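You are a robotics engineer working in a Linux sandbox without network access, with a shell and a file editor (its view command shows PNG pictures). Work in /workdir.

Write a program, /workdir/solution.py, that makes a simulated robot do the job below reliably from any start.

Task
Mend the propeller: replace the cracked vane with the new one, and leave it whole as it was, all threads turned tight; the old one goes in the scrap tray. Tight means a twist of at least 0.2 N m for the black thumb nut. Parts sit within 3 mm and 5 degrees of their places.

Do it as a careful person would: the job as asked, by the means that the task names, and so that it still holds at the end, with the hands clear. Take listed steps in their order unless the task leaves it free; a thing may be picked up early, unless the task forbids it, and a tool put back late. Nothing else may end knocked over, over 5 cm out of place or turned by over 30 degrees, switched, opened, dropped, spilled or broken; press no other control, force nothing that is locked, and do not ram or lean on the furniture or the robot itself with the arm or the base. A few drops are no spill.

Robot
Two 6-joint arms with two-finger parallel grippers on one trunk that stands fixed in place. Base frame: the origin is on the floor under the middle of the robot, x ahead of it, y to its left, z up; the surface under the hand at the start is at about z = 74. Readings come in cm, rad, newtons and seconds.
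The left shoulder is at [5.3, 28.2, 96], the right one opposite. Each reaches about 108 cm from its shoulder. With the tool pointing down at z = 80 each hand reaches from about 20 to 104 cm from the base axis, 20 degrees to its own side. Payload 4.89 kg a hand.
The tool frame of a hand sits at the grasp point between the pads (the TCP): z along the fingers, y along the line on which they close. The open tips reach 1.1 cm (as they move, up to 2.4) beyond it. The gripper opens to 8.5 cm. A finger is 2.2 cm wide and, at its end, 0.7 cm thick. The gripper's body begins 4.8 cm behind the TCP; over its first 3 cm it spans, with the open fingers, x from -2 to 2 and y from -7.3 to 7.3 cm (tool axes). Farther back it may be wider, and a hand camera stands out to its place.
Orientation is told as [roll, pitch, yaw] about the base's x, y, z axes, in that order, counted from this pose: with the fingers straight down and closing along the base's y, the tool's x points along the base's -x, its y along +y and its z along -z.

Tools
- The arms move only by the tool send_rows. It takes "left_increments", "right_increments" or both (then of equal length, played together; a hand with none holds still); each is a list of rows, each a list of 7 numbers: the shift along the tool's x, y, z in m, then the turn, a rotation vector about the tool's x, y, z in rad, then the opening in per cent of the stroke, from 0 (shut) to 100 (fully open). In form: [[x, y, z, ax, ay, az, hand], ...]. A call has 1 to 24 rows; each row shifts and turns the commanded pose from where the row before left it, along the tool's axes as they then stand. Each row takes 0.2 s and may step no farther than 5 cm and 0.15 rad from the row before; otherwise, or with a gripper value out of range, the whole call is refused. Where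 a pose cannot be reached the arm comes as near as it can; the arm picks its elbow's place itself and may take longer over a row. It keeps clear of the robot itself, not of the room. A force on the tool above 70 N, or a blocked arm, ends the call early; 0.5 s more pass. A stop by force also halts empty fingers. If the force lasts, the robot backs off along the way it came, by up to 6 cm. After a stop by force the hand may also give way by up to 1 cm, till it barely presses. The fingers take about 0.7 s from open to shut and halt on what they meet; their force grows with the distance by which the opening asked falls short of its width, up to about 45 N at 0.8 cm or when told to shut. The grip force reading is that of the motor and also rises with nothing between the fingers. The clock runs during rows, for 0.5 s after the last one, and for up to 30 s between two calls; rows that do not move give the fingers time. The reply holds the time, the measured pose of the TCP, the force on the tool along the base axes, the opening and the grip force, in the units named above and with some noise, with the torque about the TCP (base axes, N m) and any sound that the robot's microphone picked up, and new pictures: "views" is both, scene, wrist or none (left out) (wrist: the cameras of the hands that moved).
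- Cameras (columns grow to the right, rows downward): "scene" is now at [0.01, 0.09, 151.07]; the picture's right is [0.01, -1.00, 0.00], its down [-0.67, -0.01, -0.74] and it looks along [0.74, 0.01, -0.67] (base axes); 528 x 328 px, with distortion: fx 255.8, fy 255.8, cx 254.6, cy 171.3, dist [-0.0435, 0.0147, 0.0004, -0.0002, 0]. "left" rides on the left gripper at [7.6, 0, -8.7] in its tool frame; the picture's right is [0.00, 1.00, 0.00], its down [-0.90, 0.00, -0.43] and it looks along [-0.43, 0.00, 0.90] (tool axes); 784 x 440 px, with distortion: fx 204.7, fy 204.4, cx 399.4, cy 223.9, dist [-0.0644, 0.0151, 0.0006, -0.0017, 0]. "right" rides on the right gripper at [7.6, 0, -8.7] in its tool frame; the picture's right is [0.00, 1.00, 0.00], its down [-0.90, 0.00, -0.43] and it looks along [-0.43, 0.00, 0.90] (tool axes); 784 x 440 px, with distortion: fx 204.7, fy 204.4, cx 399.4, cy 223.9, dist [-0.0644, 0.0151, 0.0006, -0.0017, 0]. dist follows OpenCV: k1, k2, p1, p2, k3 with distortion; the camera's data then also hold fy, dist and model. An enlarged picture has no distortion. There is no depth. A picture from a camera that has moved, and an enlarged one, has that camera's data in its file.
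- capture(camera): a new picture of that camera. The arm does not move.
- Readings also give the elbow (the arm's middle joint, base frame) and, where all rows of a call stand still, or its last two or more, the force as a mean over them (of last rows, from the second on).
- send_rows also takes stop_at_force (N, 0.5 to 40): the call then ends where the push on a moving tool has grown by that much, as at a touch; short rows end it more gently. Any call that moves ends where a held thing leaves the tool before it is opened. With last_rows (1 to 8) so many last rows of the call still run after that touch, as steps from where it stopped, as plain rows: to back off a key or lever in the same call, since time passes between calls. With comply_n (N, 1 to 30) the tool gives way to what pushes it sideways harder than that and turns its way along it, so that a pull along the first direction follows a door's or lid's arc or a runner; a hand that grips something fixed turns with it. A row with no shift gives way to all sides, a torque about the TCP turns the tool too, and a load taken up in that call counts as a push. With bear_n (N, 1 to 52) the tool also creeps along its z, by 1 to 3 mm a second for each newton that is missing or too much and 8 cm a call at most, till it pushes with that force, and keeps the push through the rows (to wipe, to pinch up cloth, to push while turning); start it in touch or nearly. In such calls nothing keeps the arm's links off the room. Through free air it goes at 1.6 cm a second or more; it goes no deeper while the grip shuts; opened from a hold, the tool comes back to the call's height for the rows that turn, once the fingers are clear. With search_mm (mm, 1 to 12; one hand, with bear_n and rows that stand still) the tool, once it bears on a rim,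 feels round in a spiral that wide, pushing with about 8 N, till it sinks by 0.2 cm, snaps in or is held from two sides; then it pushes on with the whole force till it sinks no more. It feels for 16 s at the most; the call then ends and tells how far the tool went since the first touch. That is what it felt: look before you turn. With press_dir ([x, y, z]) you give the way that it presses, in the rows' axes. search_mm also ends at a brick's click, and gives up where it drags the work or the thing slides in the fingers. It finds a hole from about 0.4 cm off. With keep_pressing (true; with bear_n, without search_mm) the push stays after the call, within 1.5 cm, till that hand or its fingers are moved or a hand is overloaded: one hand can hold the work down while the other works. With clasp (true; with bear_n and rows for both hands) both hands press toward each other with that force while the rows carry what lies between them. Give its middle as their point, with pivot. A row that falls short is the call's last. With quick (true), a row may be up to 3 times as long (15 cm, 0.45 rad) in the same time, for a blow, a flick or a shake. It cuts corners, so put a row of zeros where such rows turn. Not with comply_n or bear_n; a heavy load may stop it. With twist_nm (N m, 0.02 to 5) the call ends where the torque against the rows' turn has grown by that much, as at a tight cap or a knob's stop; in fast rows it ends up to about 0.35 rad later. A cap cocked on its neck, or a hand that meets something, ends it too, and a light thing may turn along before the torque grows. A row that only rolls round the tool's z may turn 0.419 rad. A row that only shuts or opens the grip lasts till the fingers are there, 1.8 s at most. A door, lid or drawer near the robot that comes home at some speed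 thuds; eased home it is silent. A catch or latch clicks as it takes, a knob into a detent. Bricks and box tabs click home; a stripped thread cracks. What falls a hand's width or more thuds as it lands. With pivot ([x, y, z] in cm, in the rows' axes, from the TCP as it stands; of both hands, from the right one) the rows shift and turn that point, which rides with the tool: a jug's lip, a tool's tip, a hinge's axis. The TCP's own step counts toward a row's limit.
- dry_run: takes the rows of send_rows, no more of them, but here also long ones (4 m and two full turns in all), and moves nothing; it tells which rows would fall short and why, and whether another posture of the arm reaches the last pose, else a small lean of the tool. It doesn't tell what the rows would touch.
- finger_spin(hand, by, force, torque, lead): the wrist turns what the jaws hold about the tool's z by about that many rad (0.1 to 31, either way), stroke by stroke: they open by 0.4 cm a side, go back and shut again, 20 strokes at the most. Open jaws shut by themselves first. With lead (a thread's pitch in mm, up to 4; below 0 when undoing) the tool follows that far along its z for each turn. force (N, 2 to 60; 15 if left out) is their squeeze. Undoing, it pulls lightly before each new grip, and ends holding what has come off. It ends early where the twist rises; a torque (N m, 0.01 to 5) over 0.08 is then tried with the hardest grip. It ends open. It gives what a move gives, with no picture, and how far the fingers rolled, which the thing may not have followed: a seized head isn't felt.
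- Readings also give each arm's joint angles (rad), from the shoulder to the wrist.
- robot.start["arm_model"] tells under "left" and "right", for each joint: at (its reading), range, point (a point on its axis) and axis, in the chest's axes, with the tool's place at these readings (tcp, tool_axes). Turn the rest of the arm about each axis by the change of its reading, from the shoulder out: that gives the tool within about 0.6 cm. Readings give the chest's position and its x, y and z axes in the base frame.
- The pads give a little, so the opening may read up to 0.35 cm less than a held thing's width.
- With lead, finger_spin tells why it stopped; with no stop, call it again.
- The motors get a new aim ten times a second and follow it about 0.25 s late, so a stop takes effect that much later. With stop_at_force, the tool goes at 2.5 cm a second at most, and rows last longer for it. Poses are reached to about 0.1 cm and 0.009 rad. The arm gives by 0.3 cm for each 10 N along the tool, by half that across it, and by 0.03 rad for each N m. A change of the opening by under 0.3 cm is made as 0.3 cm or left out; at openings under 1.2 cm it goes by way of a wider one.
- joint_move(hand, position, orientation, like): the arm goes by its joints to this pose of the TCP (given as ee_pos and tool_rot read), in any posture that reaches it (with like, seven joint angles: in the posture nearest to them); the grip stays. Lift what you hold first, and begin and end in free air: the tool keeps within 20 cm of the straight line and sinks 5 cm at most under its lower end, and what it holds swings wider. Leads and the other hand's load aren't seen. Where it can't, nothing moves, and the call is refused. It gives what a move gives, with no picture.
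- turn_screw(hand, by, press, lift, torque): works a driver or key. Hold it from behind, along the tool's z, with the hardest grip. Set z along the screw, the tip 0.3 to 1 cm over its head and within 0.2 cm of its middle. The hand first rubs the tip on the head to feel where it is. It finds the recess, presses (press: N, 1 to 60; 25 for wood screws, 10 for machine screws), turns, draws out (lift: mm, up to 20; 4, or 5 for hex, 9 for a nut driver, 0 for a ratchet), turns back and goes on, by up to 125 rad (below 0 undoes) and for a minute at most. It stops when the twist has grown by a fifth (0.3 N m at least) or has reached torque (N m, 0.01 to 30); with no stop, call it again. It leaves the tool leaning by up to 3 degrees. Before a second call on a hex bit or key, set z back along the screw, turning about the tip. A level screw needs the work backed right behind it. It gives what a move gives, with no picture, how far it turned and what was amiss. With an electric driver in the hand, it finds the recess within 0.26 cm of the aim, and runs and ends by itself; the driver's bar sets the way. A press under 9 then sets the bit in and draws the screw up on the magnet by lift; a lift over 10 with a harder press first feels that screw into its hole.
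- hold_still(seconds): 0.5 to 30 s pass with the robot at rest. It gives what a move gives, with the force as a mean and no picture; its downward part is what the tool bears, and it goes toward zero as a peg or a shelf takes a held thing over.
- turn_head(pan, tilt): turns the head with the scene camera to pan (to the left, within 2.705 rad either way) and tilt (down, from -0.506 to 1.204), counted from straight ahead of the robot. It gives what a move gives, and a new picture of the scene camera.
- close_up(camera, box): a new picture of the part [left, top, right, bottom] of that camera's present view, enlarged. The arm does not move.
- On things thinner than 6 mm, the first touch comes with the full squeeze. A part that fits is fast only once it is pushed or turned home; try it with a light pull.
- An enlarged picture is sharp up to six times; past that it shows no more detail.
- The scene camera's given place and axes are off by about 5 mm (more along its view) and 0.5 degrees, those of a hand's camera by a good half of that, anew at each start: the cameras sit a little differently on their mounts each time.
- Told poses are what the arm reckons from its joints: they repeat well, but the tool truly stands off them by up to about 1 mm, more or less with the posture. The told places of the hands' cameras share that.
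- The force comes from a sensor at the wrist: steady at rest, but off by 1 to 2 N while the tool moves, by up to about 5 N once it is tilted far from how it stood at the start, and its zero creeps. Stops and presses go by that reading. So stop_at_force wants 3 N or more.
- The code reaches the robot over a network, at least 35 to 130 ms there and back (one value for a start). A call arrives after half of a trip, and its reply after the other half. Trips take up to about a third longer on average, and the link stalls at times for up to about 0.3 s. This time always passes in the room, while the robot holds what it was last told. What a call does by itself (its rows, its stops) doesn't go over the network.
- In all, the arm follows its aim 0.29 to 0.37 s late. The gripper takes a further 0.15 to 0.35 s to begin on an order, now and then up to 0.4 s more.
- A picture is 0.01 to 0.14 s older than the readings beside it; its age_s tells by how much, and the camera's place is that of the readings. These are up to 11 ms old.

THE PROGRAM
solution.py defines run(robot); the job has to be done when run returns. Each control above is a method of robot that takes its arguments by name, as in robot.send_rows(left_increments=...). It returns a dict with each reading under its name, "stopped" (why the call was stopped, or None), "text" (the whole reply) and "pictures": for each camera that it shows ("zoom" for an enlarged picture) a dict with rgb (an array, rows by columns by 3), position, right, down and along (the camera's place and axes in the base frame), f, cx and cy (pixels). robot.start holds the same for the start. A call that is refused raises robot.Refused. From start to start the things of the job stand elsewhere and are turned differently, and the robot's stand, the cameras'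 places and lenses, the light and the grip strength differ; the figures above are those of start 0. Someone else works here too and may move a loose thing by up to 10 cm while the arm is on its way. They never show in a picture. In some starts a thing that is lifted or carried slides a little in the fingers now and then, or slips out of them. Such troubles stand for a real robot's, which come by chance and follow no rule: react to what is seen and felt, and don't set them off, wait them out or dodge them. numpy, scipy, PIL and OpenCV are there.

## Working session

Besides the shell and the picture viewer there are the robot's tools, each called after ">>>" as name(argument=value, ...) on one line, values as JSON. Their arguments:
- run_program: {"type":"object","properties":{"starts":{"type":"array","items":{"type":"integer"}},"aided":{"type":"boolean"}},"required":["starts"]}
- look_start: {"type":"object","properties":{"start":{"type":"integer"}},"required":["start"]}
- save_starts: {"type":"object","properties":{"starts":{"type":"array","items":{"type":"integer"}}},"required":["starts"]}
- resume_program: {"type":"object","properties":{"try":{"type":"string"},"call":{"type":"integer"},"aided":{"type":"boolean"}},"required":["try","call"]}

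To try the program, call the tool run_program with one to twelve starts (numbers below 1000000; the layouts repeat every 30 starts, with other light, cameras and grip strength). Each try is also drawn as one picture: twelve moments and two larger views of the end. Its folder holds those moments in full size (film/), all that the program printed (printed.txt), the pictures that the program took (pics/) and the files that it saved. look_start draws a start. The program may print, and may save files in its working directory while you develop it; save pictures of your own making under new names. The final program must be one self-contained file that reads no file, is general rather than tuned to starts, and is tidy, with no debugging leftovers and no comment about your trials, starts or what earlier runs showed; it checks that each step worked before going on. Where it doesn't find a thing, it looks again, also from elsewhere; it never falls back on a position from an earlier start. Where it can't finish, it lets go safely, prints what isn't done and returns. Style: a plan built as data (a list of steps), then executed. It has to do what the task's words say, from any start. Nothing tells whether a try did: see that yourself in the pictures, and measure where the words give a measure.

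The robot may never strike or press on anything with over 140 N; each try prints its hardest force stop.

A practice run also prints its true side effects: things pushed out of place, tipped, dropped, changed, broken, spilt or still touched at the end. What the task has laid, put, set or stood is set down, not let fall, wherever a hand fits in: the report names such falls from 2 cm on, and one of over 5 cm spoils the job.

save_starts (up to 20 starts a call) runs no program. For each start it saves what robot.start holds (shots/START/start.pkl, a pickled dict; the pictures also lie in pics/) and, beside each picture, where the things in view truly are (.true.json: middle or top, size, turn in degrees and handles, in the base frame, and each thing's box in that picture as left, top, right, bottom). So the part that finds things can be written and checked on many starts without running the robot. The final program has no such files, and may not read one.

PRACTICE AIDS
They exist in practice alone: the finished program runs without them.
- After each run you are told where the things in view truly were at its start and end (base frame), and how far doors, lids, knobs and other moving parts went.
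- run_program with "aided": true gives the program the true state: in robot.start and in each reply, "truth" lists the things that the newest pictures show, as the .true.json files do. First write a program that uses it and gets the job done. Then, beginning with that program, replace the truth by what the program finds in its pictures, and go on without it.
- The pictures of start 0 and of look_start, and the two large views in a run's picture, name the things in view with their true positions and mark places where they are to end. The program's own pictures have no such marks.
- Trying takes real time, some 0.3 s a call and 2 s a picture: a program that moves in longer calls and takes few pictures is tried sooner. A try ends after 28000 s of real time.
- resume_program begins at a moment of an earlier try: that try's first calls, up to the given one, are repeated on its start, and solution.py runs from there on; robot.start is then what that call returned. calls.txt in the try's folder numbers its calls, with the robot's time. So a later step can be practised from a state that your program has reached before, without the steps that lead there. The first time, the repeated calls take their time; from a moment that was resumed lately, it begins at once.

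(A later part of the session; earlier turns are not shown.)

```bash
cd /workdir; python3 -c "
import json,pickle
for i in range(30):
    t=json.load(open(f'shots/{i}/pics/000_scene.true.json'))['things']
    s=pickle.load(open(f'shots/{i}/start.pkl','rb'))
    print('---',i,s['left_ee_pos'],s['right_ee_pos'],s['left_tool_rot'],s['right_tool_rot'],s['chest position'], s['head pan, tilt'])
    import math
    hub=[x for x in t if x['name']=='propeller hub']
    hub=hub[0] if hub else None
    n=0
    for x in t:
        if 'centre' not in x: continue
        d=math.hypot(x['centre'][0]-hub['centre'][0],x['centre'][1]-hub['centre'][1]) if hub else 0
        a=math.degrees(math.atan2(x['centre'][1]-hub['centre'][1],x['centre'][0]-hub['centre'][0])) if hub else 0
        if x['name']=='vane' and d<12: n+=1; continue
        print('   ',x['name'],x['centre'],x['size'],x['yaw'],x['tilt'],x['foot_top_z'],'r=%.1f a=%.0f'%(d,a))
    print('    vanes',n)
"
```

```text
--- 0 [66.72, 25.75, 100.86] [60.65, -22.5, 108.79] [0.0, 0.0, 0.0] [0.0, -0.002, 0.0] [0.01, 0.01, 96.0] [0.01, 0.737]
    propeller hub [85.8, -5.6, 76.3] [10.4, 10.4, 4.6] -124.0 0 [74.0, 78.6] r=0.0 a=0
    vane [81.3, -35.5, 75.4] [12.4, 5.7, 2.6] 0.0 5 [73.5, 77.2] r=30.2 a=-99
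    clamp plate [85.8, -5.6, 77.2] [10.4, 10.4, 1.9] -124.0 0 [76.3, 78.2] r=0.0 a=0
    black thumb nut [85.5, -9.4, 78.0] [2.4, 2.4, 2.3] -124.0 0 [76.9, 79.2] r=3.8 a=-95
    black thumb nut [89.2, -3.9, 78.0] [2.4, 2.4, 2.3] -124.0 0 [76.9, 79.2] r=3.8 a=27
    black thumb nut [82.6, -3.4, 78.0] [2.4, 2.4, 2.3] -124.0 0 [76.9, 79.2] r=3.9 a=145
    cracked vane [77.0, -4.9, 75.5] [12.4, 5.7, 2.6] 176.0 0 [74.2, 76.8] r=8.8 a=175
    scrap tray [84.4, 40.5, 75.7] [13.0, 19.0, 3.5] -113.0 0 [74.0, 77.5] r=46.1 a=92
    vanes 5
--- 1 [68.93, 22.15, 99.6] [60.71, -28.53, 99.04] [0.0, 0.0, 0.0] [0.0, 0.0, 0.0] [-0.0, 0.01, 95.99] [-0.084, 0.773]
    propeller hub [83.2, -10.7, 76.3] [10.4, 10.4, 4.6] -29.0 0 [74.0, 78.6] r=0.0 a=0
    vane [86.3, -45.5, 75.4] [12.4, 5.7, 2.6] 0.0 5 [73.5, 77.2] r=34.9 a=-85
    clamp plate [83.2, -10.8, 77.2] [10.4, 10.4, 1.9] -29.0 0 [76.3, 78.2] r=0.1 a=-90
    black thumb nut [87.0, -10.7, 78.0] [2.4, 2.4, 2.3] -29.0 0 [76.9, 79.2] r=3.8 a=0
    black thumb nut [81.3, -7.5, 78.0] [2.4, 2.4, 2.3] -29.0 0 [76.9, 79.2] r=3.7 a=121
    black thumb nut [81.4, -14.1, 78.0] [2.4, 2.4, 2.3] -29.0 0 [76.9, 79.2] r=3.8 a=-118
    cracked vane [83.3, -19.5, 75.5] [12.4, 5.7, 2.6] -89.0 0 [74.2, 76.8] r=8.8 a=-89
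    scrap tray [80.1, 26.8, 75.7] [13.0, 19.0, 3.5] -61.0 0 [74.0, 77.5] r=37.6 a=95
    vanes 5
--- 2 [51.94, 34.35, 99.07] [54.84, -11.43, 108.69] [0.0, -0.002, -0.002] [0.0, 0.0, 0.0] [-0.0, 0.01, 96.01] [0.099, 0.75]
    propeller hub [84.2, 13.2, 76.3] [10.4, 10.4, 4.6] -114.0 0 [74.0, 78.6] r=0.0 a=0
    vane [81.3, -35.5, 75.4] [12.4, 5.7, 2.6] 0.0 5 [73.5, 77.2] r=48.8 a=-93
    clamp plate [84.1, 13.2, 77.2] [10.4, 10.4, 1.9] -114.0 0 [76.3, 78.2] r=0.1 a=180
    black thumb nut [84.5, 9.4, 78.0] [2.4, 2.4, 2.3] -114.0 0 [76.9, 79.2] r=3.8 a=-85
    black thumb nut [87.2, 15.4, 78.0] [2.4, 2.4, 2.3] -114.0 0 [76.9, 79.2] r=3.7 a=36
    black thumb nut [80.7, 14.8, 78.0] [2.4, 2.4, 2.3] -114.0 0 [76.9, 79.2] r=3.8 a=155
    cracked vane [75.4, 12.3, 75.5] [12.4, 5.7, 2.6] -174.0 0 [74.2, 76.8] r=8.8 a=-174
    scrap tray [83.6, 39.8, 75.7] [13.0, 19.0, 3.5] -105.0 0 [74.0, 77.5] r=26.6 a=91
    vanes 5
--- 3 [55.52, 27.9, 105.03] [64.88, -36.57, 100.59] [0.0, -0.002, 0.0] [-0.004, -0.002, 0.0] [-0.01, 0.01, 96.01] [0.072, 0.757]
    propeller hub [81.6, -2.0, 76.3] [10.4, 10.4, 4.6] -96.0 0 [74.0, 78.6] r=0.0 a=0
    vane [81.3, -30.5, 75.4] [12.4, 5.7, 2.6] 0.0 5 [73.5, 77.2] r=28.5 a=-91
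    clamp plate [81.6, -2.0, 77.2] [10.4, 10.4, 1.9] -96.0 0 [76.3, 78.2] r=0.0 a=0
    black thumb nut [83.2, -5.5, 78.0] [2.4, 2.4, 2.3] -96.0 0 [76.9, 79.2] r=3.8 a=-65
    black thumb nut [83.9, 1.0, 78.0] [2.4, 2.4, 2.3] -96.0 0 [76.9, 79.2] r=3.8 a=53
    black thumb nut [77.9, -1.7, 78.0] [2.4, 2.4, 2.3] -96.0 0 [76.9, 79.2] r=3.7 a=175
    cracked vane [73.6, -5.7, 75.5] [12.4, 5.7, 2.6] -156.0 0 [74.2, 76.8] r=8.8 a=-155
    scrap tray [85.0, 32.5, 75.7] [13.0, 19.0, 3.5] -119.0 0 [74.0, 77.5] r=34.7 a=84
    vanes 5
--- 4 [66.81, 31.27, 102.95] [56.1, -23.7, 98.85] [0.0, -0.002, 0.0] [0.0, 0.0, 0.0] [0.0, 0.01, 96.01] [-0.037, 0.775]
    propeller hub [79.8, -3.5, 76.3] [10.4, 10.4, 4.6] -42.0 0 [74.0, 78.6] r=0.0 a=0
    vane [81.3, -35.5, 75.4] [12.4, 5.7, 2.6] 0.0 5 [73.5, 77.2] r=32.0 a=-87
    clamp plate [79.8, -3.5, 77.2] [10.4, 10.4, 1.9] -42.0 0 [76.3, 78.2] r=0.0 a=0
    black thumb nut [83.5, -4.3, 78.0] [2.4, 2.4, 2.3] -42.0 0 [76.9, 79.2] r=3.8 a=-12
    black thumb nut [78.6, 0.1, 78.0] [2.4, 2.4, 2.3] -42.0 0 [76.9, 79.2] r=3.8 a=108
    black thumb nut [77.3, -6.3, 78.0] [2.4, 2.4, 2.3] -42.0 0 [76.9, 79.2] r=3.8 a=-132
    cracked vane [78.0, -12.1, 75.5] [12.4, 5.7, 2.6] -102.0 0 [74.2, 76.8] r=8.8 a=-102
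    scrap tray [80.1, 26.3, 75.7] [13.0, 19.0, 3.5] -55.0 0 [74.0, 77.5] r=29.8 a=89
    vanes 5
--- 5 [54.36, 13.82, 106.87] [56.85, -27.72, 103.25] [0.0, 0.0, 0.0] [0.0, 0.0, -0.002] [-0.02, 0.01, 96.01] [-0.122, 0.742]
    propeller hub [85.5, -12.2, 76.3] [10.4, 10.4, 4.6] -119.0 0 [74.0, 78.6] r=0.0 a=0
    vane [86.3, -45.5, 75.4] [12.4, 5.7, 2.6] 0.0 5 [73.5, 77.2] r=33.3 a=-89
    clamp plate [85.4, -12.2, 77.2] [10.4, 10.4, 1.9] -119.0 0 [76.3, 78.2] r=0.1 a=180
    black thumb nut [85.5, -16.0, 78.0] [2.4, 2.4, 2.3] -119.0 0 [76.9, 79.2] r=3.8 a=-90
    black thumb nut [88.7, -10.3, 78.0] [2.4, 2.4, 2.3] -119.0 0 [76.9, 79.2] r=3.7 a=31
    black thumb nut [82.2, -10.4, 78.0] [2.4, 2.4, 2.3] -119.0 0 [76.9, 79.2] r=3.8 a=151
    cracked vane [76.7, -12.3, 75.5] [12.4, 5.7, 2.6] -179.0 0 [74.2, 76.8] r=8.8 a=-179
    scrap tray [81.3, 20.4, 75.7] [13.0, 19.0, 3.5] -83.0 0 [74.0, 77.5] r=32.9 a=97
    vanes 5
--- 6 [65.82, 8.31, 98.72] [60.37, -36.54, 106.91] [0.0, 0.0, -0.001] [-0.002, -0.002, 0.0] [0.03, 0.01, 96.0] [-0.161, 0.773]
    propeller hub [78.0, -14.6, 76.3] [10.4, 10.4, 4.6] -68.0 0 [74.0, 78.6] r=0.0 a=0
    vane [81.3, -50.5, 75.4] [12.4, 5.7, 2.6] 0.0 5 [73.5, 77.2] r=36.1 a=-85
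    clamp plate [78.0, -14.6, 77.2] [10.4, 10.4, 1.9] -68.0 0 [76.3, 78.2] r=0.0 a=0
    black thumb nut [81.0, -17.0, 78.0] [2.4, 2.4, 2.3] -68.0 0 [76.9, 79.2] r=3.8 a=-39
    black thumb nut [78.6, -10.9, 78.0] [2.4, 2.4, 2.3] -68.0 0 [76.9, 79.2] r=3.7 a=81
    black thumb nut [74.5, -16.0, 78.0] [2.4, 2.4, 2.3] -68.0 0 [76.9, 79.2] r=3.8 a=-158
    cracked vane [72.6, -21.5, 75.5] [12.4, 5.7, 2.6] -128.0 0 [74.2, 76.8] r=8.8 a=-128
    scrap tray [88.2, 24.1, 75.7] [13.0, 19.0, 3.5] -81.0 0 [74.0, 77.5] r=40.0 a=75
    vanes 5
--- 7 [53.19, 17.71, 103.05] [67.79, -28.52, 100.32] [-0.002, 0.0, 0.002] [0.0, 0.0, 0.0] [0.01, 0.03, 96.02] [0.003, 0.768]
    propeller hub [83.3, -5.4, 76.3] [10.4, 10.4, 4.6] -115.0 0 [74.0, 78.6] r=0.0 a=0
    vane [81.3, -40.5, 75.4] [12.4, 5.7, 2.6] 0.0 5 [73.5, 77.2] r=35.2 a=-93
    clamp plate [83.3, -5.4, 77.2] [10.4, 10.4, 1.9] -115.0 0 [76.3, 78.2] r=0.0 a=0
    black thumb nut [83.6, -9.2, 78.0] [2.4, 2.4, 2.3] -115.0 0 [76.9, 79.2] r=3.8 a=-85
    black thumb nut [86.5, -3.2, 78.0] [2.4, 2.4, 2.3] -115.0 0 [76.9, 79.2] r=3.9 a=35
    black thumb nut [79.9, -3.8, 78.0] [2.4, 2.4, 2.3] -115.0 0 [76.9, 79.2] r=3.8 a=155
    cracked vane [74.6, -6.1, 75.5] [12.4, 5.7, 2.6] -175.0 0 [74.2, 76.8] r=8.7 a=-175
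    scrap tray [84.3, 34.1, 75.7] [13.0, 19.0, 3.5] -56.0 0 [74.0, 77.5] r=39.5 a=89
    vanes 5
--- 8 [55.07, 10.82, 99.31] [57.4, -38.49, 106.21] [0.0, -0.002, 0.0] [-0.002, -0.004, 0.0] [0.02, -0.02, 96.01] [-0.101, 0.703]
    propeller hub [88.5, -28.1, 76.3] [10.4, 10.4, 4.6] -34.0 0 [74.0, 78.6] r=0.0 a=0
    vane [86.3, -50.5, 75.4] [12.4, 5.7, 2.6] 0.0 5 [73.5, 77.2] r=22.5 a=-96
    clamp plate [88.5, -28.1, 77.2] [10.4, 10.4, 1.9] -34.0 0 [76.3, 78.2] r=0.0 a=0
    black thumb nut [92.3, -28.3, 78.0] [2.4, 2.4, 2.3] -34.0 0 [76.9, 79.2] r=3.8 a=-3
    black thumb nut [86.8, -24.7, 78.0] [2.4, 2.4, 2.3] -34.0 0 [76.9, 79.2] r=3.8 a=117
    black thumb nut [86.4, -31.3, 78.0] [2.4, 2.4, 2.3] -34.0 0 [76.9, 79.2] r=3.8 a=-123
    cracked vane [87.9, -36.9, 75.5] [12.4, 5.7, 2.6] -94.0 0 [74.2, 76.8] r=8.8 a=-94
    scrap tray [88.4, 18.4, 75.7] [13.0, 19.0, 3.5] -113.0 0 [74.0, 77.5] r=46.5 a=90
    vanes 5
--- 9 [52.19, 20.48, 107.51] [65.7, -26.89, 108.4] [0.0, 0.0, 0.0] [0.002, 0.0, 0.0] [0.01, 0.02, 95.99] [0.024, 0.784]
    propeller hub [77.3, 0.0, 76.3] [10.4, 10.4, 4.6] -84.0 0 [74.0, 78.6] r=0.0 a=0
    vane [81.3, -35.5, 75.4] [12.4, 5.7, 2.6] 0.0 5 [73.5, 77.2] r=35.7 a=-84
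    clamp plate [77.3, 0.0, 77.2] [10.4, 10.4, 1.9] -84.0 0 [76.3, 78.2] r=0.0 a=0
    black thumb nut [79.5, -3.0, 78.0] [2.4, 2.4, 2.3] -84.0 0 [76.9, 79.2] r=3.7 a=-54
    black thumb nut [78.8, 3.5, 78.0] [2.4, 2.4, 2.3] -84.0 0 [76.9, 79.2] r=3.8 a=67
    black thumb nut [73.5, -0.4, 78.0] [2.4, 2.4, 2.3] -84.0 0 [76.9, 79.2] r=3.8 a=-174
    cracked vane [70.2, -5.2, 75.5] [12.4, 5.7, 2.6] -144.0 0 [74.2, 76.8] r=8.8 a=-144
    scrap tray [80.3, 31.4, 75.7] [13.0, 19.0, 3.5] -101.0 0 [74.0, 77.5] r=31.5 a=85
    vanes 5
--- 10 [62.17, 15.25, 104.11] [52.26, -20.3, 98.09] [0.0, 0.0, 0.0] [0.0, 0.0, 0.0] [0.0, -0.01, 96.01] [-0.056, 0.777]
    propeller hub [84.9, -5.8, 76.3] [10.4, 10.4, 4.6] -97.0 0 [74.0, 78.6] r=0.0 a=0
    vane [86.3, -30.5, 75.4] [12.4, 5.7, 2.6] 0.0 5 [73.5, 77.2] r=24.7 a=-87
    clamp plate [84.9, -5.8, 77.2] [10.4, 10.4, 1.9] -97.0 0 [76.3, 78.2] r=0.0 a=0
    black thumb nut [86.3, -9.4, 78.0] [2.4, 2.4, 2.3] -97.0 0 [76.9, 79.2] r=3.9 a=-69
    black thumb nut [87.2, -2.8, 78.0] [2.4, 2.4, 2.3] -97.0 0 [76.9, 79.2] r=3.8 a=53
    black thumb nut [81.1, -5.4, 78.0] [2.4, 2.4, 2.3] -97.0 0 [76.9, 79.2] r=3.8 a=174
    cracked vane [76.7, -9.2, 75.5] [12.4, 5.7, 2.6] -157.0 0 [74.2, 76.8] r=8.9 a=-157
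    scrap tray [83.0, 25.4, 75.7] [13.0, 19.0, 3.5] -63.0 0 [74.0, 77.5] r=31.3 a=93
    vanes 5
--- 11 [60.94, 31.75, 100.41] [56.96, -24.36, 98.79] [0.0, 0.0, 0.0] [0.0, 0.0, 0.0] [0.0, -0.02, 95.99] [0.014, 0.773]
    propeller hub [78.5, 5.7, 76.3] [10.4, 10.4, 4.6] -47.0 0 [74.0, 78.6] r=0.0 a=0
    vane [81.3, -40.5, 75.4] [12.4, 5.7, 2.6] 0.0 5 [73.5, 77.2] r=46.3 a=-87
    clamp plate [78.5, 5.7, 77.2] [10.4, 10.4, 1.9] -47.0 0 [76.3, 78.2] r=0.0 a=0
    black thumb nut [82.2, 4.6, 78.0] [2.4, 2.4, 2.3] -47.0 0 [76.9, 79.2] r=3.9 a=-17
    black thumb nut [77.7, 9.4, 78.0] [2.4, 2.4, 2.3] -47.0 0 [76.9, 79.2] r=3.8 a=102
    black thumb nut [75.7, 3.1, 78.0] [2.4, 2.4, 2.3] -47.0 0 [76.9, 79.2] r=3.8 a=-137
    cracked vane [75.9, -2.7, 75.5] [12.4, 5.7, 2.6] -107.0 0 [74.2, 76.8] r=8.8 a=-107
    scrap tray [83.8, 33.9, 75.7] [13.0, 19.0, 3.5] -92.0 0 [74.0, 77.5] r=28.7 a=79
    vanes 5
--- 12 [52.94, 31.27, 102.51] [57.42, -16.98, 100.43] [0.0, 0.0, 0.0] [0.0, 0.0, 0.0] [-0.02, -0.0, 95.99] [0.073, 0.756]
    propeller hub [84.2, 5.2, 76.3] [10.4, 10.4, 4.6] -59.0 0 [74.0, 78.6] r=0.0 a=0
    vane [86.3, -35.5, 75.4] [12.4, 5.7, 2.6] 0.0 5 [73.5, 77.2] r=40.8 a=-87
    clamp plate [84.2, 5.2, 77.2] [10.4, 10.4, 1.9] -59.0 0 [76.3, 78.2] r=0.0 a=0
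    black thumb nut [87.6, 3.3, 78.0] [2.4, 2.4, 2.3] -59.0 0 [76.9, 79.2] r=3.9 a=-29
    black thumb nut [84.2, 9.0, 78.0] [2.4, 2.4, 2.3] -59.0 0 [76.9, 79.2] r=3.8 a=90
    black thumb nut [81.0, 3.2, 78.0] [2.4, 2.4, 2.3] -59.0 0 [76.9, 79.2] r=3.8 a=-148
    cracked vane [80.0, -2.5, 75.5] [12.4, 5.7, 2.6] -119.0 0 [74.2, 76.8] r=8.8 a=-119
    scrap tray [83.2, 38.7, 75.7] [13.0, 19.0, 3.5] -90.0 0 [74.0, 77.5] r=33.5 a=92
    vanes 5
--- 13 [63.92, 18.5, 104.2] [56.18, -41.63, 98.11] [0.0, 0.0, 0.0] [0.002, 0.002, 0.002] [0.02, -0.01, 95.99] [-0.138, 0.716]
    propeller hub [91.0, -17.1, 76.3] [10.4, 10.4, 4.6] -88.0 0 [74.0, 78.6] r=0.0 a=0
    vane [86.3, -50.5, 75.4] [12.4, 5.7, 2.6] 0.0 5 [73.5, 77.2] r=33.7 a=-98
    clamp plate [91.0, -17.1, 77.2] [10.4, 10.4, 1.9] -88.0 0 [76.3, 78.2] r=0.0 a=0
    black thumb nut [93.0, -20.3, 78.0] [2.4, 2.4, 2.3] -88.0 0 [76.9, 79.2] r=3.8 a=-58
    black thumb nut [92.8, -13.7, 78.0] [2.4, 2.4, 2.3] -88.0 0 [76.9, 79.2] r=3.8 a=62
    black thumb nut [87.2, -17.2, 78.0] [2.4, 2.4, 2.3] -88.0 0 [76.9, 79.2] r=3.8 a=-178
    cracked vane [83.5, -21.7, 75.5] [12.4, 5.7, 2.6] -148.0 0 [74.2, 76.8] r=8.8 a=-148
    scrap tray [85.3, 18.5, 75.7] [13.0, 19.0, 3.5] -58.0 0 [74.0, 77.5] r=36.1 a=99
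    vanes 5
--- 14 [65.69, 32.37, 99.28] [60.0, -12.82, 105.92] [0.0, 0.0, 0.0] [0.0, -0.002, 0.0] [-0.01, 0.01, 96.0] [0.12, 0.757]
    propeller hub [80.1, 12.6, 76.3] [10.4, 10.4, 4.6] -48.0 0 [74.0, 78.6] r=0.0 a=0
    vane [81.3, -35.5, 75.4] [12.4, 5.7, 2.6] 0.0 5 [73.5, 77.2] r=48.1 a=-89
    clamp plate [80.1, 12.6, 77.2] [10.4, 10.4, 1.9] -48.0 0 [76.3, 78.2] r=0.0 a=0
    black thumb nut [83.7, 11.4, 78.0] [2.4, 2.4, 2.3] -48.0 0 [76.9, 79.2] r=3.8 a=-18
    black thumb nut [79.3, 16.3, 78.0] [2.4, 2.4, 2.3] -48.0 0 [76.9, 79.2] r=3.8 a=102
    black thumb nut [77.3, 10.0, 78.0] [2.4, 2.4, 2.3] -48.0 0 [76.9, 79.2] r=3.8 a=-137
    cracked vane [77.4, 4.2, 75.5] [12.4, 5.7, 2.6] -108.0 0 [74.2, 76.8] r=8.8 a=-108
    scrap tray [75.9, 39.0, 75.7] [13.0, 19.0, 3.5] -106.0 0 [74.0, 77.5] r=26.7 a=99
    vanes 5
--- 15 [59.48, 25.52, 103.47] [54.95, -26.4, 100.55] [0.0, 0.0, 0.0] [0.002, 0.002, -0.004] [-0.01, -0.01, 95.99] [-0.058, 0.787]
    propeller hub [78.1, -5.7, 76.3] [10.4, 10.4, 4.6] -108.0 0 [74.0, 78.6] r=0.0 a=0
    vane [81.3, -30.5, 75.4] [12.4, 5.7, 2.6] 0.0 5 [73.5, 77.2] r=25.0 a=-83
    clamp plate [78.1, -5.7, 77.2] [10.4, 10.4, 1.9] -108.0 0 [76.3, 78.2] r=0.0 a=0
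    black thumb nut [78.9, -9.4, 78.0] [2.4, 2.4, 2.3] -108.0 0 [76.9, 79.2] r=3.8 a=-78
    black thumb nut [80.9, -3.2, 78.0] [2.4, 2.4, 2.3] -108.0 0 [76.9, 79.2] r=3.8 a=42
    black thumb nut [74.5, -4.5, 78.0] [2.4, 2.4, 2.3] -108.0 0 [76.9, 79.2] r=3.8 a=162
    cracked vane [69.5, -7.5, 75.5] [12.4, 5.7, 2.6] -168.0 0 [74.2, 76.8] r=8.8 a=-168
    scrap tray [77.9, 28.4, 75.7] [13.0, 19.0, 3.5] -89.0 0 [74.0, 77.5] r=34.1 a=90
    vanes 5
--- 16 [52.02, 20.88, 108.07] [54.94, -23.92, 106.25] [0.0, 0.0, 0.0] [0.0, -0.002, 0.0] [-0.02, -0.0, 96.0] [0.115, 0.759]
    propeller hub [83.8, 4.6, 76.3] [10.4, 10.4, 4.6] -33.0 0 [74.0, 78.6] r=0.0 a=0
    vane [81.3, -30.5, 75.4] [12.4, 5.7, 2.6] 0.0 5 [73.5, 77.2] r=35.2 a=-94
    clamp plate [83.8, 4.5, 77.2] [10.4, 10.4, 1.9] -33.0 0 [76.3, 78.2] r=0.1 a=-90
    black thumb nut [87.6, 4.3, 78.0] [2.4, 2.4, 2.3] -33.0 0 [76.9, 79.2] r=3.8 a=-5
    black thumb nut [82.1, 8.0, 78.0] [2.4, 2.4, 2.3] -33.0 0 [76.9, 79.2] r=3.8 a=117
    black thumb nut [81.7, 1.4, 78.0] [2.4, 2.4, 2.3] -33.0 0 [76.9, 79.2] r=3.8 a=-123
    cracked vane [83.3, -4.2, 75.5] [12.4, 5.7, 2.6] -93.0 0 [74.2, 76.8] r=8.8 a=-93
    vanes 5
--- 17 [67.49, 26.7, 106.48] [68.54, -29.95, 105.09] [0.0, 0.0, 0.0] [0.0, 0.0, 0.0] [0.01, -0.01, 96.0] [-0.023, 0.754]
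    propeller hub [80.1, -8.9, 76.3] [10.4, 10.4, 4.6] -86.0 0 [74.0, 78.6] r=0.0 a=0
    vane [81.3, -40.5, 75.4] [12.4, 5.7, 2.6] 0.0 5 [73.5, 77.2] r=31.6 a=-88
    clamp plate [80.1, -8.9, 77.2] [10.4, 10.4, 1.9] -86.0 0 [76.3, 78.2] r=0.0 a=0
    black thumb nut [82.2, -12.1, 78.0] [2.4, 2.4, 2.3] -86.0 0 [76.9, 79.2] r=3.8 a=-57
    black thumb nut [81.8, -5.5, 78.0] [2.4, 2.4, 2.3] -86.0 0 [76.9, 79.2] r=3.8 a=63
    black thumb nut [76.3, -9.2, 78.0] [2.4, 2.4, 2.3] -86.0 0 [76.9, 79.2] r=3.8 a=-175
    cracked vane [72.8, -13.9, 75.5] [12.4, 5.7, 2.6] -146.0 0 [74.2, 76.8] r=8.8 a=-146
    scrap tray [86.8, 32.6, 75.7] [13.0, 19.0, 3.5] -95.0 0 [74.0, 77.5] r=42.0 a=81
    vanes 5
--- 18 [53.16, 17.72, 102.84] [68.0, -23.23, 103.0] [0.0, 0.0, 0.0] [0.0, 0.0, 0.0] [0.01, 0.0, 96.0] [0.026, 0.759]
    propeller hub [81.1, 0.9, 76.3] [10.4, 10.4, 4.6] -63.0 0 [74.0, 78.6] r=0.0 a=0
    vane [81.3, -40.5, 75.4] [12.4, 5.7, 2.6] 0.0 5 [73.5, 77.2] r=41.4 a=-90
    clamp plate [81.1, 0.9, 77.2] [10.4, 10.4, 1.9] -63.0 0 [76.3, 78.2] r=0.0 a=0
    black thumb nut [84.3, -1.2, 78.0] [2.4, 2.4, 2.3] -63.0 0 [76.9, 79.2] r=3.8 a=-33
    black thumb nut [81.3, 4.7, 78.0] [2.4, 2.4, 2.3] -63.0 0 [76.9, 79.2] r=3.8 a=87
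    black thumb nut [77.7, -0.8, 78.0] [2.4, 2.4, 2.3] -63.0 0 [76.9, 79.2] r=3.8 a=-153
    cracked vane [76.3, -6.5, 75.5] [12.4, 5.7, 2.6] -123.0 0 [74.2, 76.8] r=8.8 a=-123
    scrap tray [82.0, 30.6, 75.7] [13.0, 19.0, 3.5] -55.0 0 [74.0, 77.5] r=29.7 a=88
    vanes 5
--- 19 [62.79, 29.75, 105.19] [53.18, -17.68, 102.56] [0.0, 0.0, 0.0] [0.0, 0.0, 0.0] [0.02, -0.01, 95.99] [-0.035, 0.808]
    propeller hub [77.3, 7.1, 76.3] [10.4, 10.4, 4.6] -148.0 0 [74.0, 78.6] r=0.0 a=0
    vane [81.3, -40.5, 75.4] [12.4, 5.7, 2.6] 0.0 5 [73.5, 77.2] r=47.8 a=-85
    clamp plate [77.3, 7.1, 77.2] [10.4, 10.4, 1.9] -148.0 0 [76.3, 78.2] r=0.0 a=0
    black thumb nut [75.5, 3.7, 78.0] [2.4, 2.4, 2.3] -148.0 0 [76.9, 79.2] r=3.8 a=-118
    black thumb nut [81.1, 7.2, 78.0] [2.4, 2.4, 2.3] -148.0 0 [76.9, 79.2] r=3.8 a=2
    black thumb nut [75.3, 10.3, 78.0] [2.4, 2.4, 2.3] -148.0 0 [76.9, 79.2] r=3.8 a=122
    cracked vane [69.5, 11.2, 75.5] [12.4, 5.7, 2.6] 152.0 0 [74.2, 76.8] r=8.8 a=152
    scrap tray [75.3, 34.9, 75.7] [13.0, 19.0, 3.5] -63.0 0 [74.0, 77.5] r=27.9 a=94
    vanes 5
--- 20 [57.75, 24.28, 98.51] [58.37, -20.42, 105.65] [0.0, -0.002, 0.0] [0.0, 0.0, 0.0] [-0.01, -0.01, 95.99] [0.161, 0.658]
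    propeller hub [79.9, 0.7, 76.3] [10.4, 10.4, 4.6] -137.0 0 [74.0, 78.6] r=0.0 a=0
    vane [81.3, -40.5, 75.4] [12.4, 5.7, 2.6] 0.0 5 [73.5, 77.2] r=41.2 a=-88
    clamp plate [79.9, 0.7, 77.2] [10.4, 10.4, 1.9] -137.0 0 [76.3, 78.2] r=0.0 a=0
    black thumb nut [78.7, -3.0, 78.0] [2.4, 2.4, 2.3] -137.0 0 [76.9, 79.2] r=3.9 a=-108
    black thumb nut [83.6, 1.5, 78.0] [2.4, 2.4, 2.3] -137.0 0 [76.9, 79.2] r=3.8 a=12
    black thumb nut [77.3, 3.4, 78.0] [2.4, 2.4, 2.3] -137.0 0 [76.9, 79.2] r=3.7 a=134
    cracked vane [71.5, 3.3, 75.5] [12.4, 5.7, 2.6] 163.0 0 [74.2, 76.8] r=8.8 a=163
    scrap tray [76.6, 33.3, 75.7] [13.0, 19.0, 3.5] -97.0 0 [74.0, 77.5] r=32.8 a=96
    vanes 5
--- 21 [64.23, 7.33, 98.45] [65.54, -43.02, 99.75] [0.0, 0.0, 0.0] [0.002, 0.001, 0.0] [0.0, 0.02, 96.0] [-0.091, 0.723]
    propeller hub [90.5, -19.1, 76.3] [10.4, 10.4, 4.6] -104.0 0 [74.0, 78.6] r=0.0 a=0
    vane [86.3, -40.5, 75.4] [12.4, 5.7, 2.6] 0.0 5 [73.5, 77.2] r=21.8 a=-101
    clamp plate [90.5, -19.1, 77.2] [10.4, 10.4, 1.9] -104.0 0 [76.3, 78.2] r=0.0 a=0
    black thumb nut [91.6, -22.7, 78.0] [2.4, 2.4, 2.3] -104.0 0 [76.9, 79.2] r=3.8 a=-73
    black thumb nut [86.8, -18.2, 78.0] [2.4, 2.4, 2.3] -104.0 0 [76.9, 79.2] r=3.8 a=166
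    cracked vane [82.1, -21.5, 75.5] [12.4, 5.7, 2.6] -164.0 0 [74.2, 76.8] r=8.7 a=-164
    scrap tray [92.7, 14.0, 75.7] [13.0, 19.0, 3.5] 169.0 0 [74.0, 77.5] r=33.2 a=86
    vanes 5
--- 22 [67.82, 24.92, 98.38] [56.95, -18.49, 108.83] [-0.002, -0.002, -0.005] [0.0, 0.0, 0.002] [0.0, -0.0, 96.03] [-0.028, 0.759]
    propeller hub [81.8, 2.3, 76.3] [10.4, 10.4, 4.6] -116.0 0 [74.0, 78.6] r=0.0 a=0
    vane [81.3, -40.5, 75.4] [12.4, 5.7, 2.6] 0.0 5 [73.5, 77.2] r=42.8 a=-91
    clamp plate [81.8, 2.3, 77.2] [10.4, 10.4, 1.9] -116.0 0 [76.3, 78.2] r=0.0 a=0
    black thumb nut [82.1, -1.5, 78.0] [2.4, 2.4, 2.3] -116.0 0 [76.9, 79.2] r=3.8 a=-85
    black thumb nut [84.9, 4.5, 78.0] [2.4, 2.4, 2.3] -116.0 0 [76.9, 79.2] r=3.8 a=35
    black thumb nut [78.3, 4.0, 78.0] [2.4, 2.4, 2.3] -116.0 0 [76.9, 79.2] r=3.9 a=154
    cracked vane [73.0, 1.7, 75.5] [12.4, 5.7, 2.6] -176.0 0 [74.2, 76.8] r=8.8 a=-176
    scrap tray [90.8, 34.6, 75.7] [13.0, 19.0, 3.5] -90.0 0 [74.0, 77.5] r=33.5 a=74
    vanes 5
--- 23 [53.58, 16.35, 103.03] [57.45, -21.31, 107.22] [0.0, 0.002, 0.0] [0.0, 0.0, -0.002] [-0.01, -0.01, 96.0] [0.18, 0.689]
    propeller hub [83.0, -5.3, 76.3] [10.4, 10.4, 4.6] -92.0 0 [74.0, 78.6] r=0.0 a=0
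    vane [81.3, -30.5, 75.4] [12.4, 5.7, 2.6] 0.0 5 [73.5, 77.2] r=25.3 a=-94
    clamp plate [83.0, -5.3, 77.2] [10.4, 10.4, 1.9] -92.0 0 [76.3, 78.2] r=0.0 a=0
    black thumb nut [84.8, -8.7, 78.0] [2.4, 2.4, 2.3] -92.0 0 [76.9, 79.2] r=3.8 a=-62
    black thumb nut [85.0, -2.1, 78.0] [2.4, 2.4, 2.3] -92.0 0 [76.9, 79.2] r=3.8 a=58
    black thumb nut [79.2, -5.2, 78.0] [2.4, 2.4, 2.3] -92.0 0 [76.9, 79.2] r=3.8 a=178
    cracked vane [75.2, -9.4, 75.5] [12.4, 5.7, 2.6] -152.0 0 [74.2, 76.8] r=8.8 a=-152
    vanes 5
--- 24 [54.37, 13.67, 101.13] [65.08, -40.89, 108.81] [0.0, 0.0, 0.0] [0.0, 0.0, 0.0] [0.01, -0.0, 96.0] [-0.161, 0.82]
    propeller hub [80.9, -13.7, 76.3] [10.4, 10.4, 4.6] -135.0 0 [74.0, 78.6] r=0.0 a=0
    vane [81.3, -35.5, 75.4] [12.4, 5.7, 2.6] 0.0 5 [73.5, 77.2] r=21.8 a=-89
    clamp plate [80.9, -13.7, 77.2] [10.4, 10.4, 1.9] -135.0 0 [76.3, 78.2] r=0.0 a=0
    black thumb nut [79.9, -17.4, 78.0] [2.4, 2.4, 2.3] -135.0 0 [76.9, 79.2] r=3.8 a=-105
    black thumb nut [84.5, -12.7, 78.0] [2.4, 2.4, 2.3] -135.0 0 [76.9, 79.2] r=3.7 a=16
    black thumb nut [78.2, -11.0, 78.0] [2.4, 2.4, 2.3] -135.0 0 [76.9, 79.2] r=3.8 a=135
    cracked vane [72.4, -11.4, 75.5] [12.4, 5.7, 2.6] 165.0 0 [74.2, 76.8] r=8.8 a=165
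    scrap tray [75.6, 16.0, 75.7] [13.0, 19.0, 3.5] 61.0 0 [74.0, 77.5] r=30.2 a=100
    vanes 5
--- 25 [52.36, 19.98, 104.51] [65.17, -22.52, 99.16] [0.0, 0.002, 0.0] [0.0, 0.0, 0.002] [-0.01, 0.01, 96.0] [0.07, 0.754]
    propeller hub [79.4, 5.5, 76.3] [10.4, 10.4, 4.6] -49.0 0 [74.0, 78.6] r=0.0 a=0
    vane [81.3, -40.5, 75.4] [12.4, 5.7, 2.6] 0.0 5 [73.5, 77.2] r=46.0 a=-88
    clamp plate [79.4, 5.5, 77.2] [10.4, 10.4, 1.9] -49.0 0 [76.3, 78.2] r=0.0 a=0
    black thumb nut [83.0, 4.3, 78.0] [2.4, 2.4, 2.3] -49.0 0 [76.9, 79.2] r=3.8 a=-18
    black thumb nut [78.6, 9.2, 78.0] [2.4, 2.4, 2.3] -49.0 0 [76.9, 79.2] r=3.8 a=102
    black thumb nut [76.5, 3.0, 78.0] [2.4, 2.4, 2.3] -49.0 0 [76.9, 79.2] r=3.8 a=-139
    cracked vane [76.6, -2.9, 75.5] [12.4, 5.7, 2.6] -109.0 0 [74.2, 76.8] r=8.9 a=-108
    vanes 5
--- 26 [52.07, 20.78, 108.91] [61.18, -39.12, 102.35] [0.0, 0.0, 0.0] [-0.003, 0.002, 0.002] [0.02, -0.0, 96.0] [-0.049, 0.759]
    propeller hub [82.4, -5.4, 76.3] [10.4, 10.4, 4.6] -104.0 0 [74.0, 78.6] r=0.0 a=0
    vane [81.3, -40.5, 75.4] [12.4, 5.7, 2.6] 0.0 5 [73.5, 77.2] r=35.1 a=-92
    clamp plate [82.3, -5.4, 77.2] [10.4, 10.4, 1.9] -104.0 0 [76.3, 78.2] r=0.1 a=180
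    black thumb nut [83.4, -9.0, 78.0] [2.4, 2.4, 2.3] -104.0 0 [76.9, 79.2] r=3.7 a=-74
    black thumb nut [85.0, -2.7, 78.0] [2.4, 2.4, 2.3] -104.0 0 [76.9, 79.2] r=3.7 a=46
    black thumb nut [78.7, -4.5, 78.0] [2.4, 2.4, 2.3] -104.0 0 [76.9, 79.2] r=3.8 a=166
    cracked vane [73.9, -7.8, 75.5] [12.4, 5.7, 2.6] -164.0 0 [74.2, 76.8] r=8.8 a=-164
    scrap tray [80.6, 24.7, 75.7] [13.0, 19.0, 3.5] -121.0 0 [74.0, 77.5] r=30.2 a=93
    vanes 5
--- 27 [68.57, 35.22, 100.88] [56.24, -26.88, 99.32] [-0.002, 0.0, 0.0] [0.0, -0.002, 0.0] [0.02, -0.0, 96.01] [0.01, 0.778]
    propeller hub [85.5, 5.0, 76.3] [10.4, 10.4, 4.6] -60.0 0 [74.0, 78.6] r=0.0 a=0
    vane [81.3, -40.5, 75.4] [12.4, 5.7, 2.6] 0.0 5 [73.5, 77.2] r=45.7 a=-95
    clamp plate [85.5, 5.0, 77.2] [10.4, 10.4, 1.9] -60.0 0 [76.3, 78.2] r=0.0 a=0
    black thumb nut [88.8, 3.1, 78.0] [2.4, 2.4, 2.3] -60.0 0 [76.9, 79.2] r=3.8 a=-30
    black thumb nut [85.5, 8.8, 78.0] [2.4, 2.4, 2.3] -60.0 0 [76.9, 79.2] r=3.8 a=90
    black thumb nut [82.2, 3.1, 78.0] [2.4, 2.4, 2.3] -60.0 0 [76.9, 79.2] r=3.8 a=-150
    cracked vane [81.0, -2.6, 75.5] [12.4, 5.7, 2.6] -120.0 0 [74.2, 76.8] r=8.8 a=-121
    scrap tray [75.5, 35.9, 75.7] [13.0, 19.0, 3.5] -60.0 0 [74.0, 77.5] r=32.5 a=108
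    vanes 5
--- 28 [55.62, 6.91, 105.06] [47.32, -36.95, 102.12] [0.0, 0.0, 0.0] [0.0, -0.002, -0.002] [0.0, 0.01, 96.01] [-0.157, 0.712]
    propeller hub [87.1, -22.0, 76.3] [10.4, 10.4, 4.6] -74.0 0 [74.0, 78.6] r=0.0 a=0
    vane [86.3, -50.5, 75.4] [12.4, 5.7, 2.6] 0.0 5 [73.5, 77.2] r=28.5 a=-92
    clamp plate [87.1, -22.0, 77.2] [10.4, 10.4, 1.9] -74.0 0 [76.3, 78.2] r=0.0 a=0
    black thumb nut [89.8, -24.6, 78.0] [2.4, 2.4, 2.3] -74.0 0 [76.9, 79.2] r=3.7 a=-44
    black thumb nut [88.0, -18.3, 78.0] [2.4, 2.4, 2.3] -74.0 0 [76.9, 79.2] r=3.8 a=76
    black thumb nut [83.5, -23.1, 78.0] [2.4, 2.4, 2.3] -74.0 0 [76.9, 79.2] r=3.8 a=-163
    cracked vane [81.0, -28.4, 75.5] [12.4, 5.7, 2.6] -134.0 0 [74.2, 76.8] r=8.8 a=-134
    vanes 5
--- 29 [62.09, 6.85, 99.54] [50.96, -37.09, 105.04] [0.0, 0.0, -0.002] [0.0, 0.0, 0.002] [-0.01, -0.01, 95.99] [-0.148, 0.757]
    propeller hub [83.8, -23.2, 76.3] [10.4, 10.4, 4.6] -87.0 0 [74.0, 78.6] r=0.0 a=0
    vane [81.3, -45.5, 75.4] [12.4, 5.7, 2.6] 0.0 5 [73.5, 77.2] r=22.4 a=-96
    clamp plate [83.8, -23.2, 77.2] [10.4, 10.4, 1.9] -87.0 0 [76.3, 78.2] r=0.0 a=0
    black thumb nut [85.9, -26.4, 78.0] [2.4, 2.4, 2.3] -87.0 0 [76.9, 79.2] r=3.8 a=-57
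    black thumb nut [85.5, -19.8, 78.0] [2.4, 2.4, 2.3] -87.0 0 [76.9, 79.2] r=3.8 a=63
    black thumb nut [80.0, -23.4, 78.0] [2.4, 2.4, 2.3] -87.0 0 [76.9, 79.2] r=3.8 a=-177
    cracked vane [76.4, -28.0, 75.5] [12.4, 5.7, 2.6] -147.0 0 [74.2, 76.8] r=8.8 a=-147
    scrap tray [76.4, 9.1, 75.7] [13.0, 19.0, 3.5] -65.0 0 [74.0, 77.5] r=33.1 a=103
    vanes 5
```

```bash
cd /workdir; python3 -c "
from PIL import Image
import pickle
for k in range(3):
    W=Image.new('RGB',(528*3,328*4))
    for j in range(10):
        i=k*10+j
        s=pickle.load(open(f'shots/{i}/start.pkl','rb'))
        W.paste(Image.fromarray(s['pictures']['scene']['rgb']),(528*(j%3),328*(j//3)))
    W.save(f'pics/scenes{k}.png')
"
```

```text
(no output)
```

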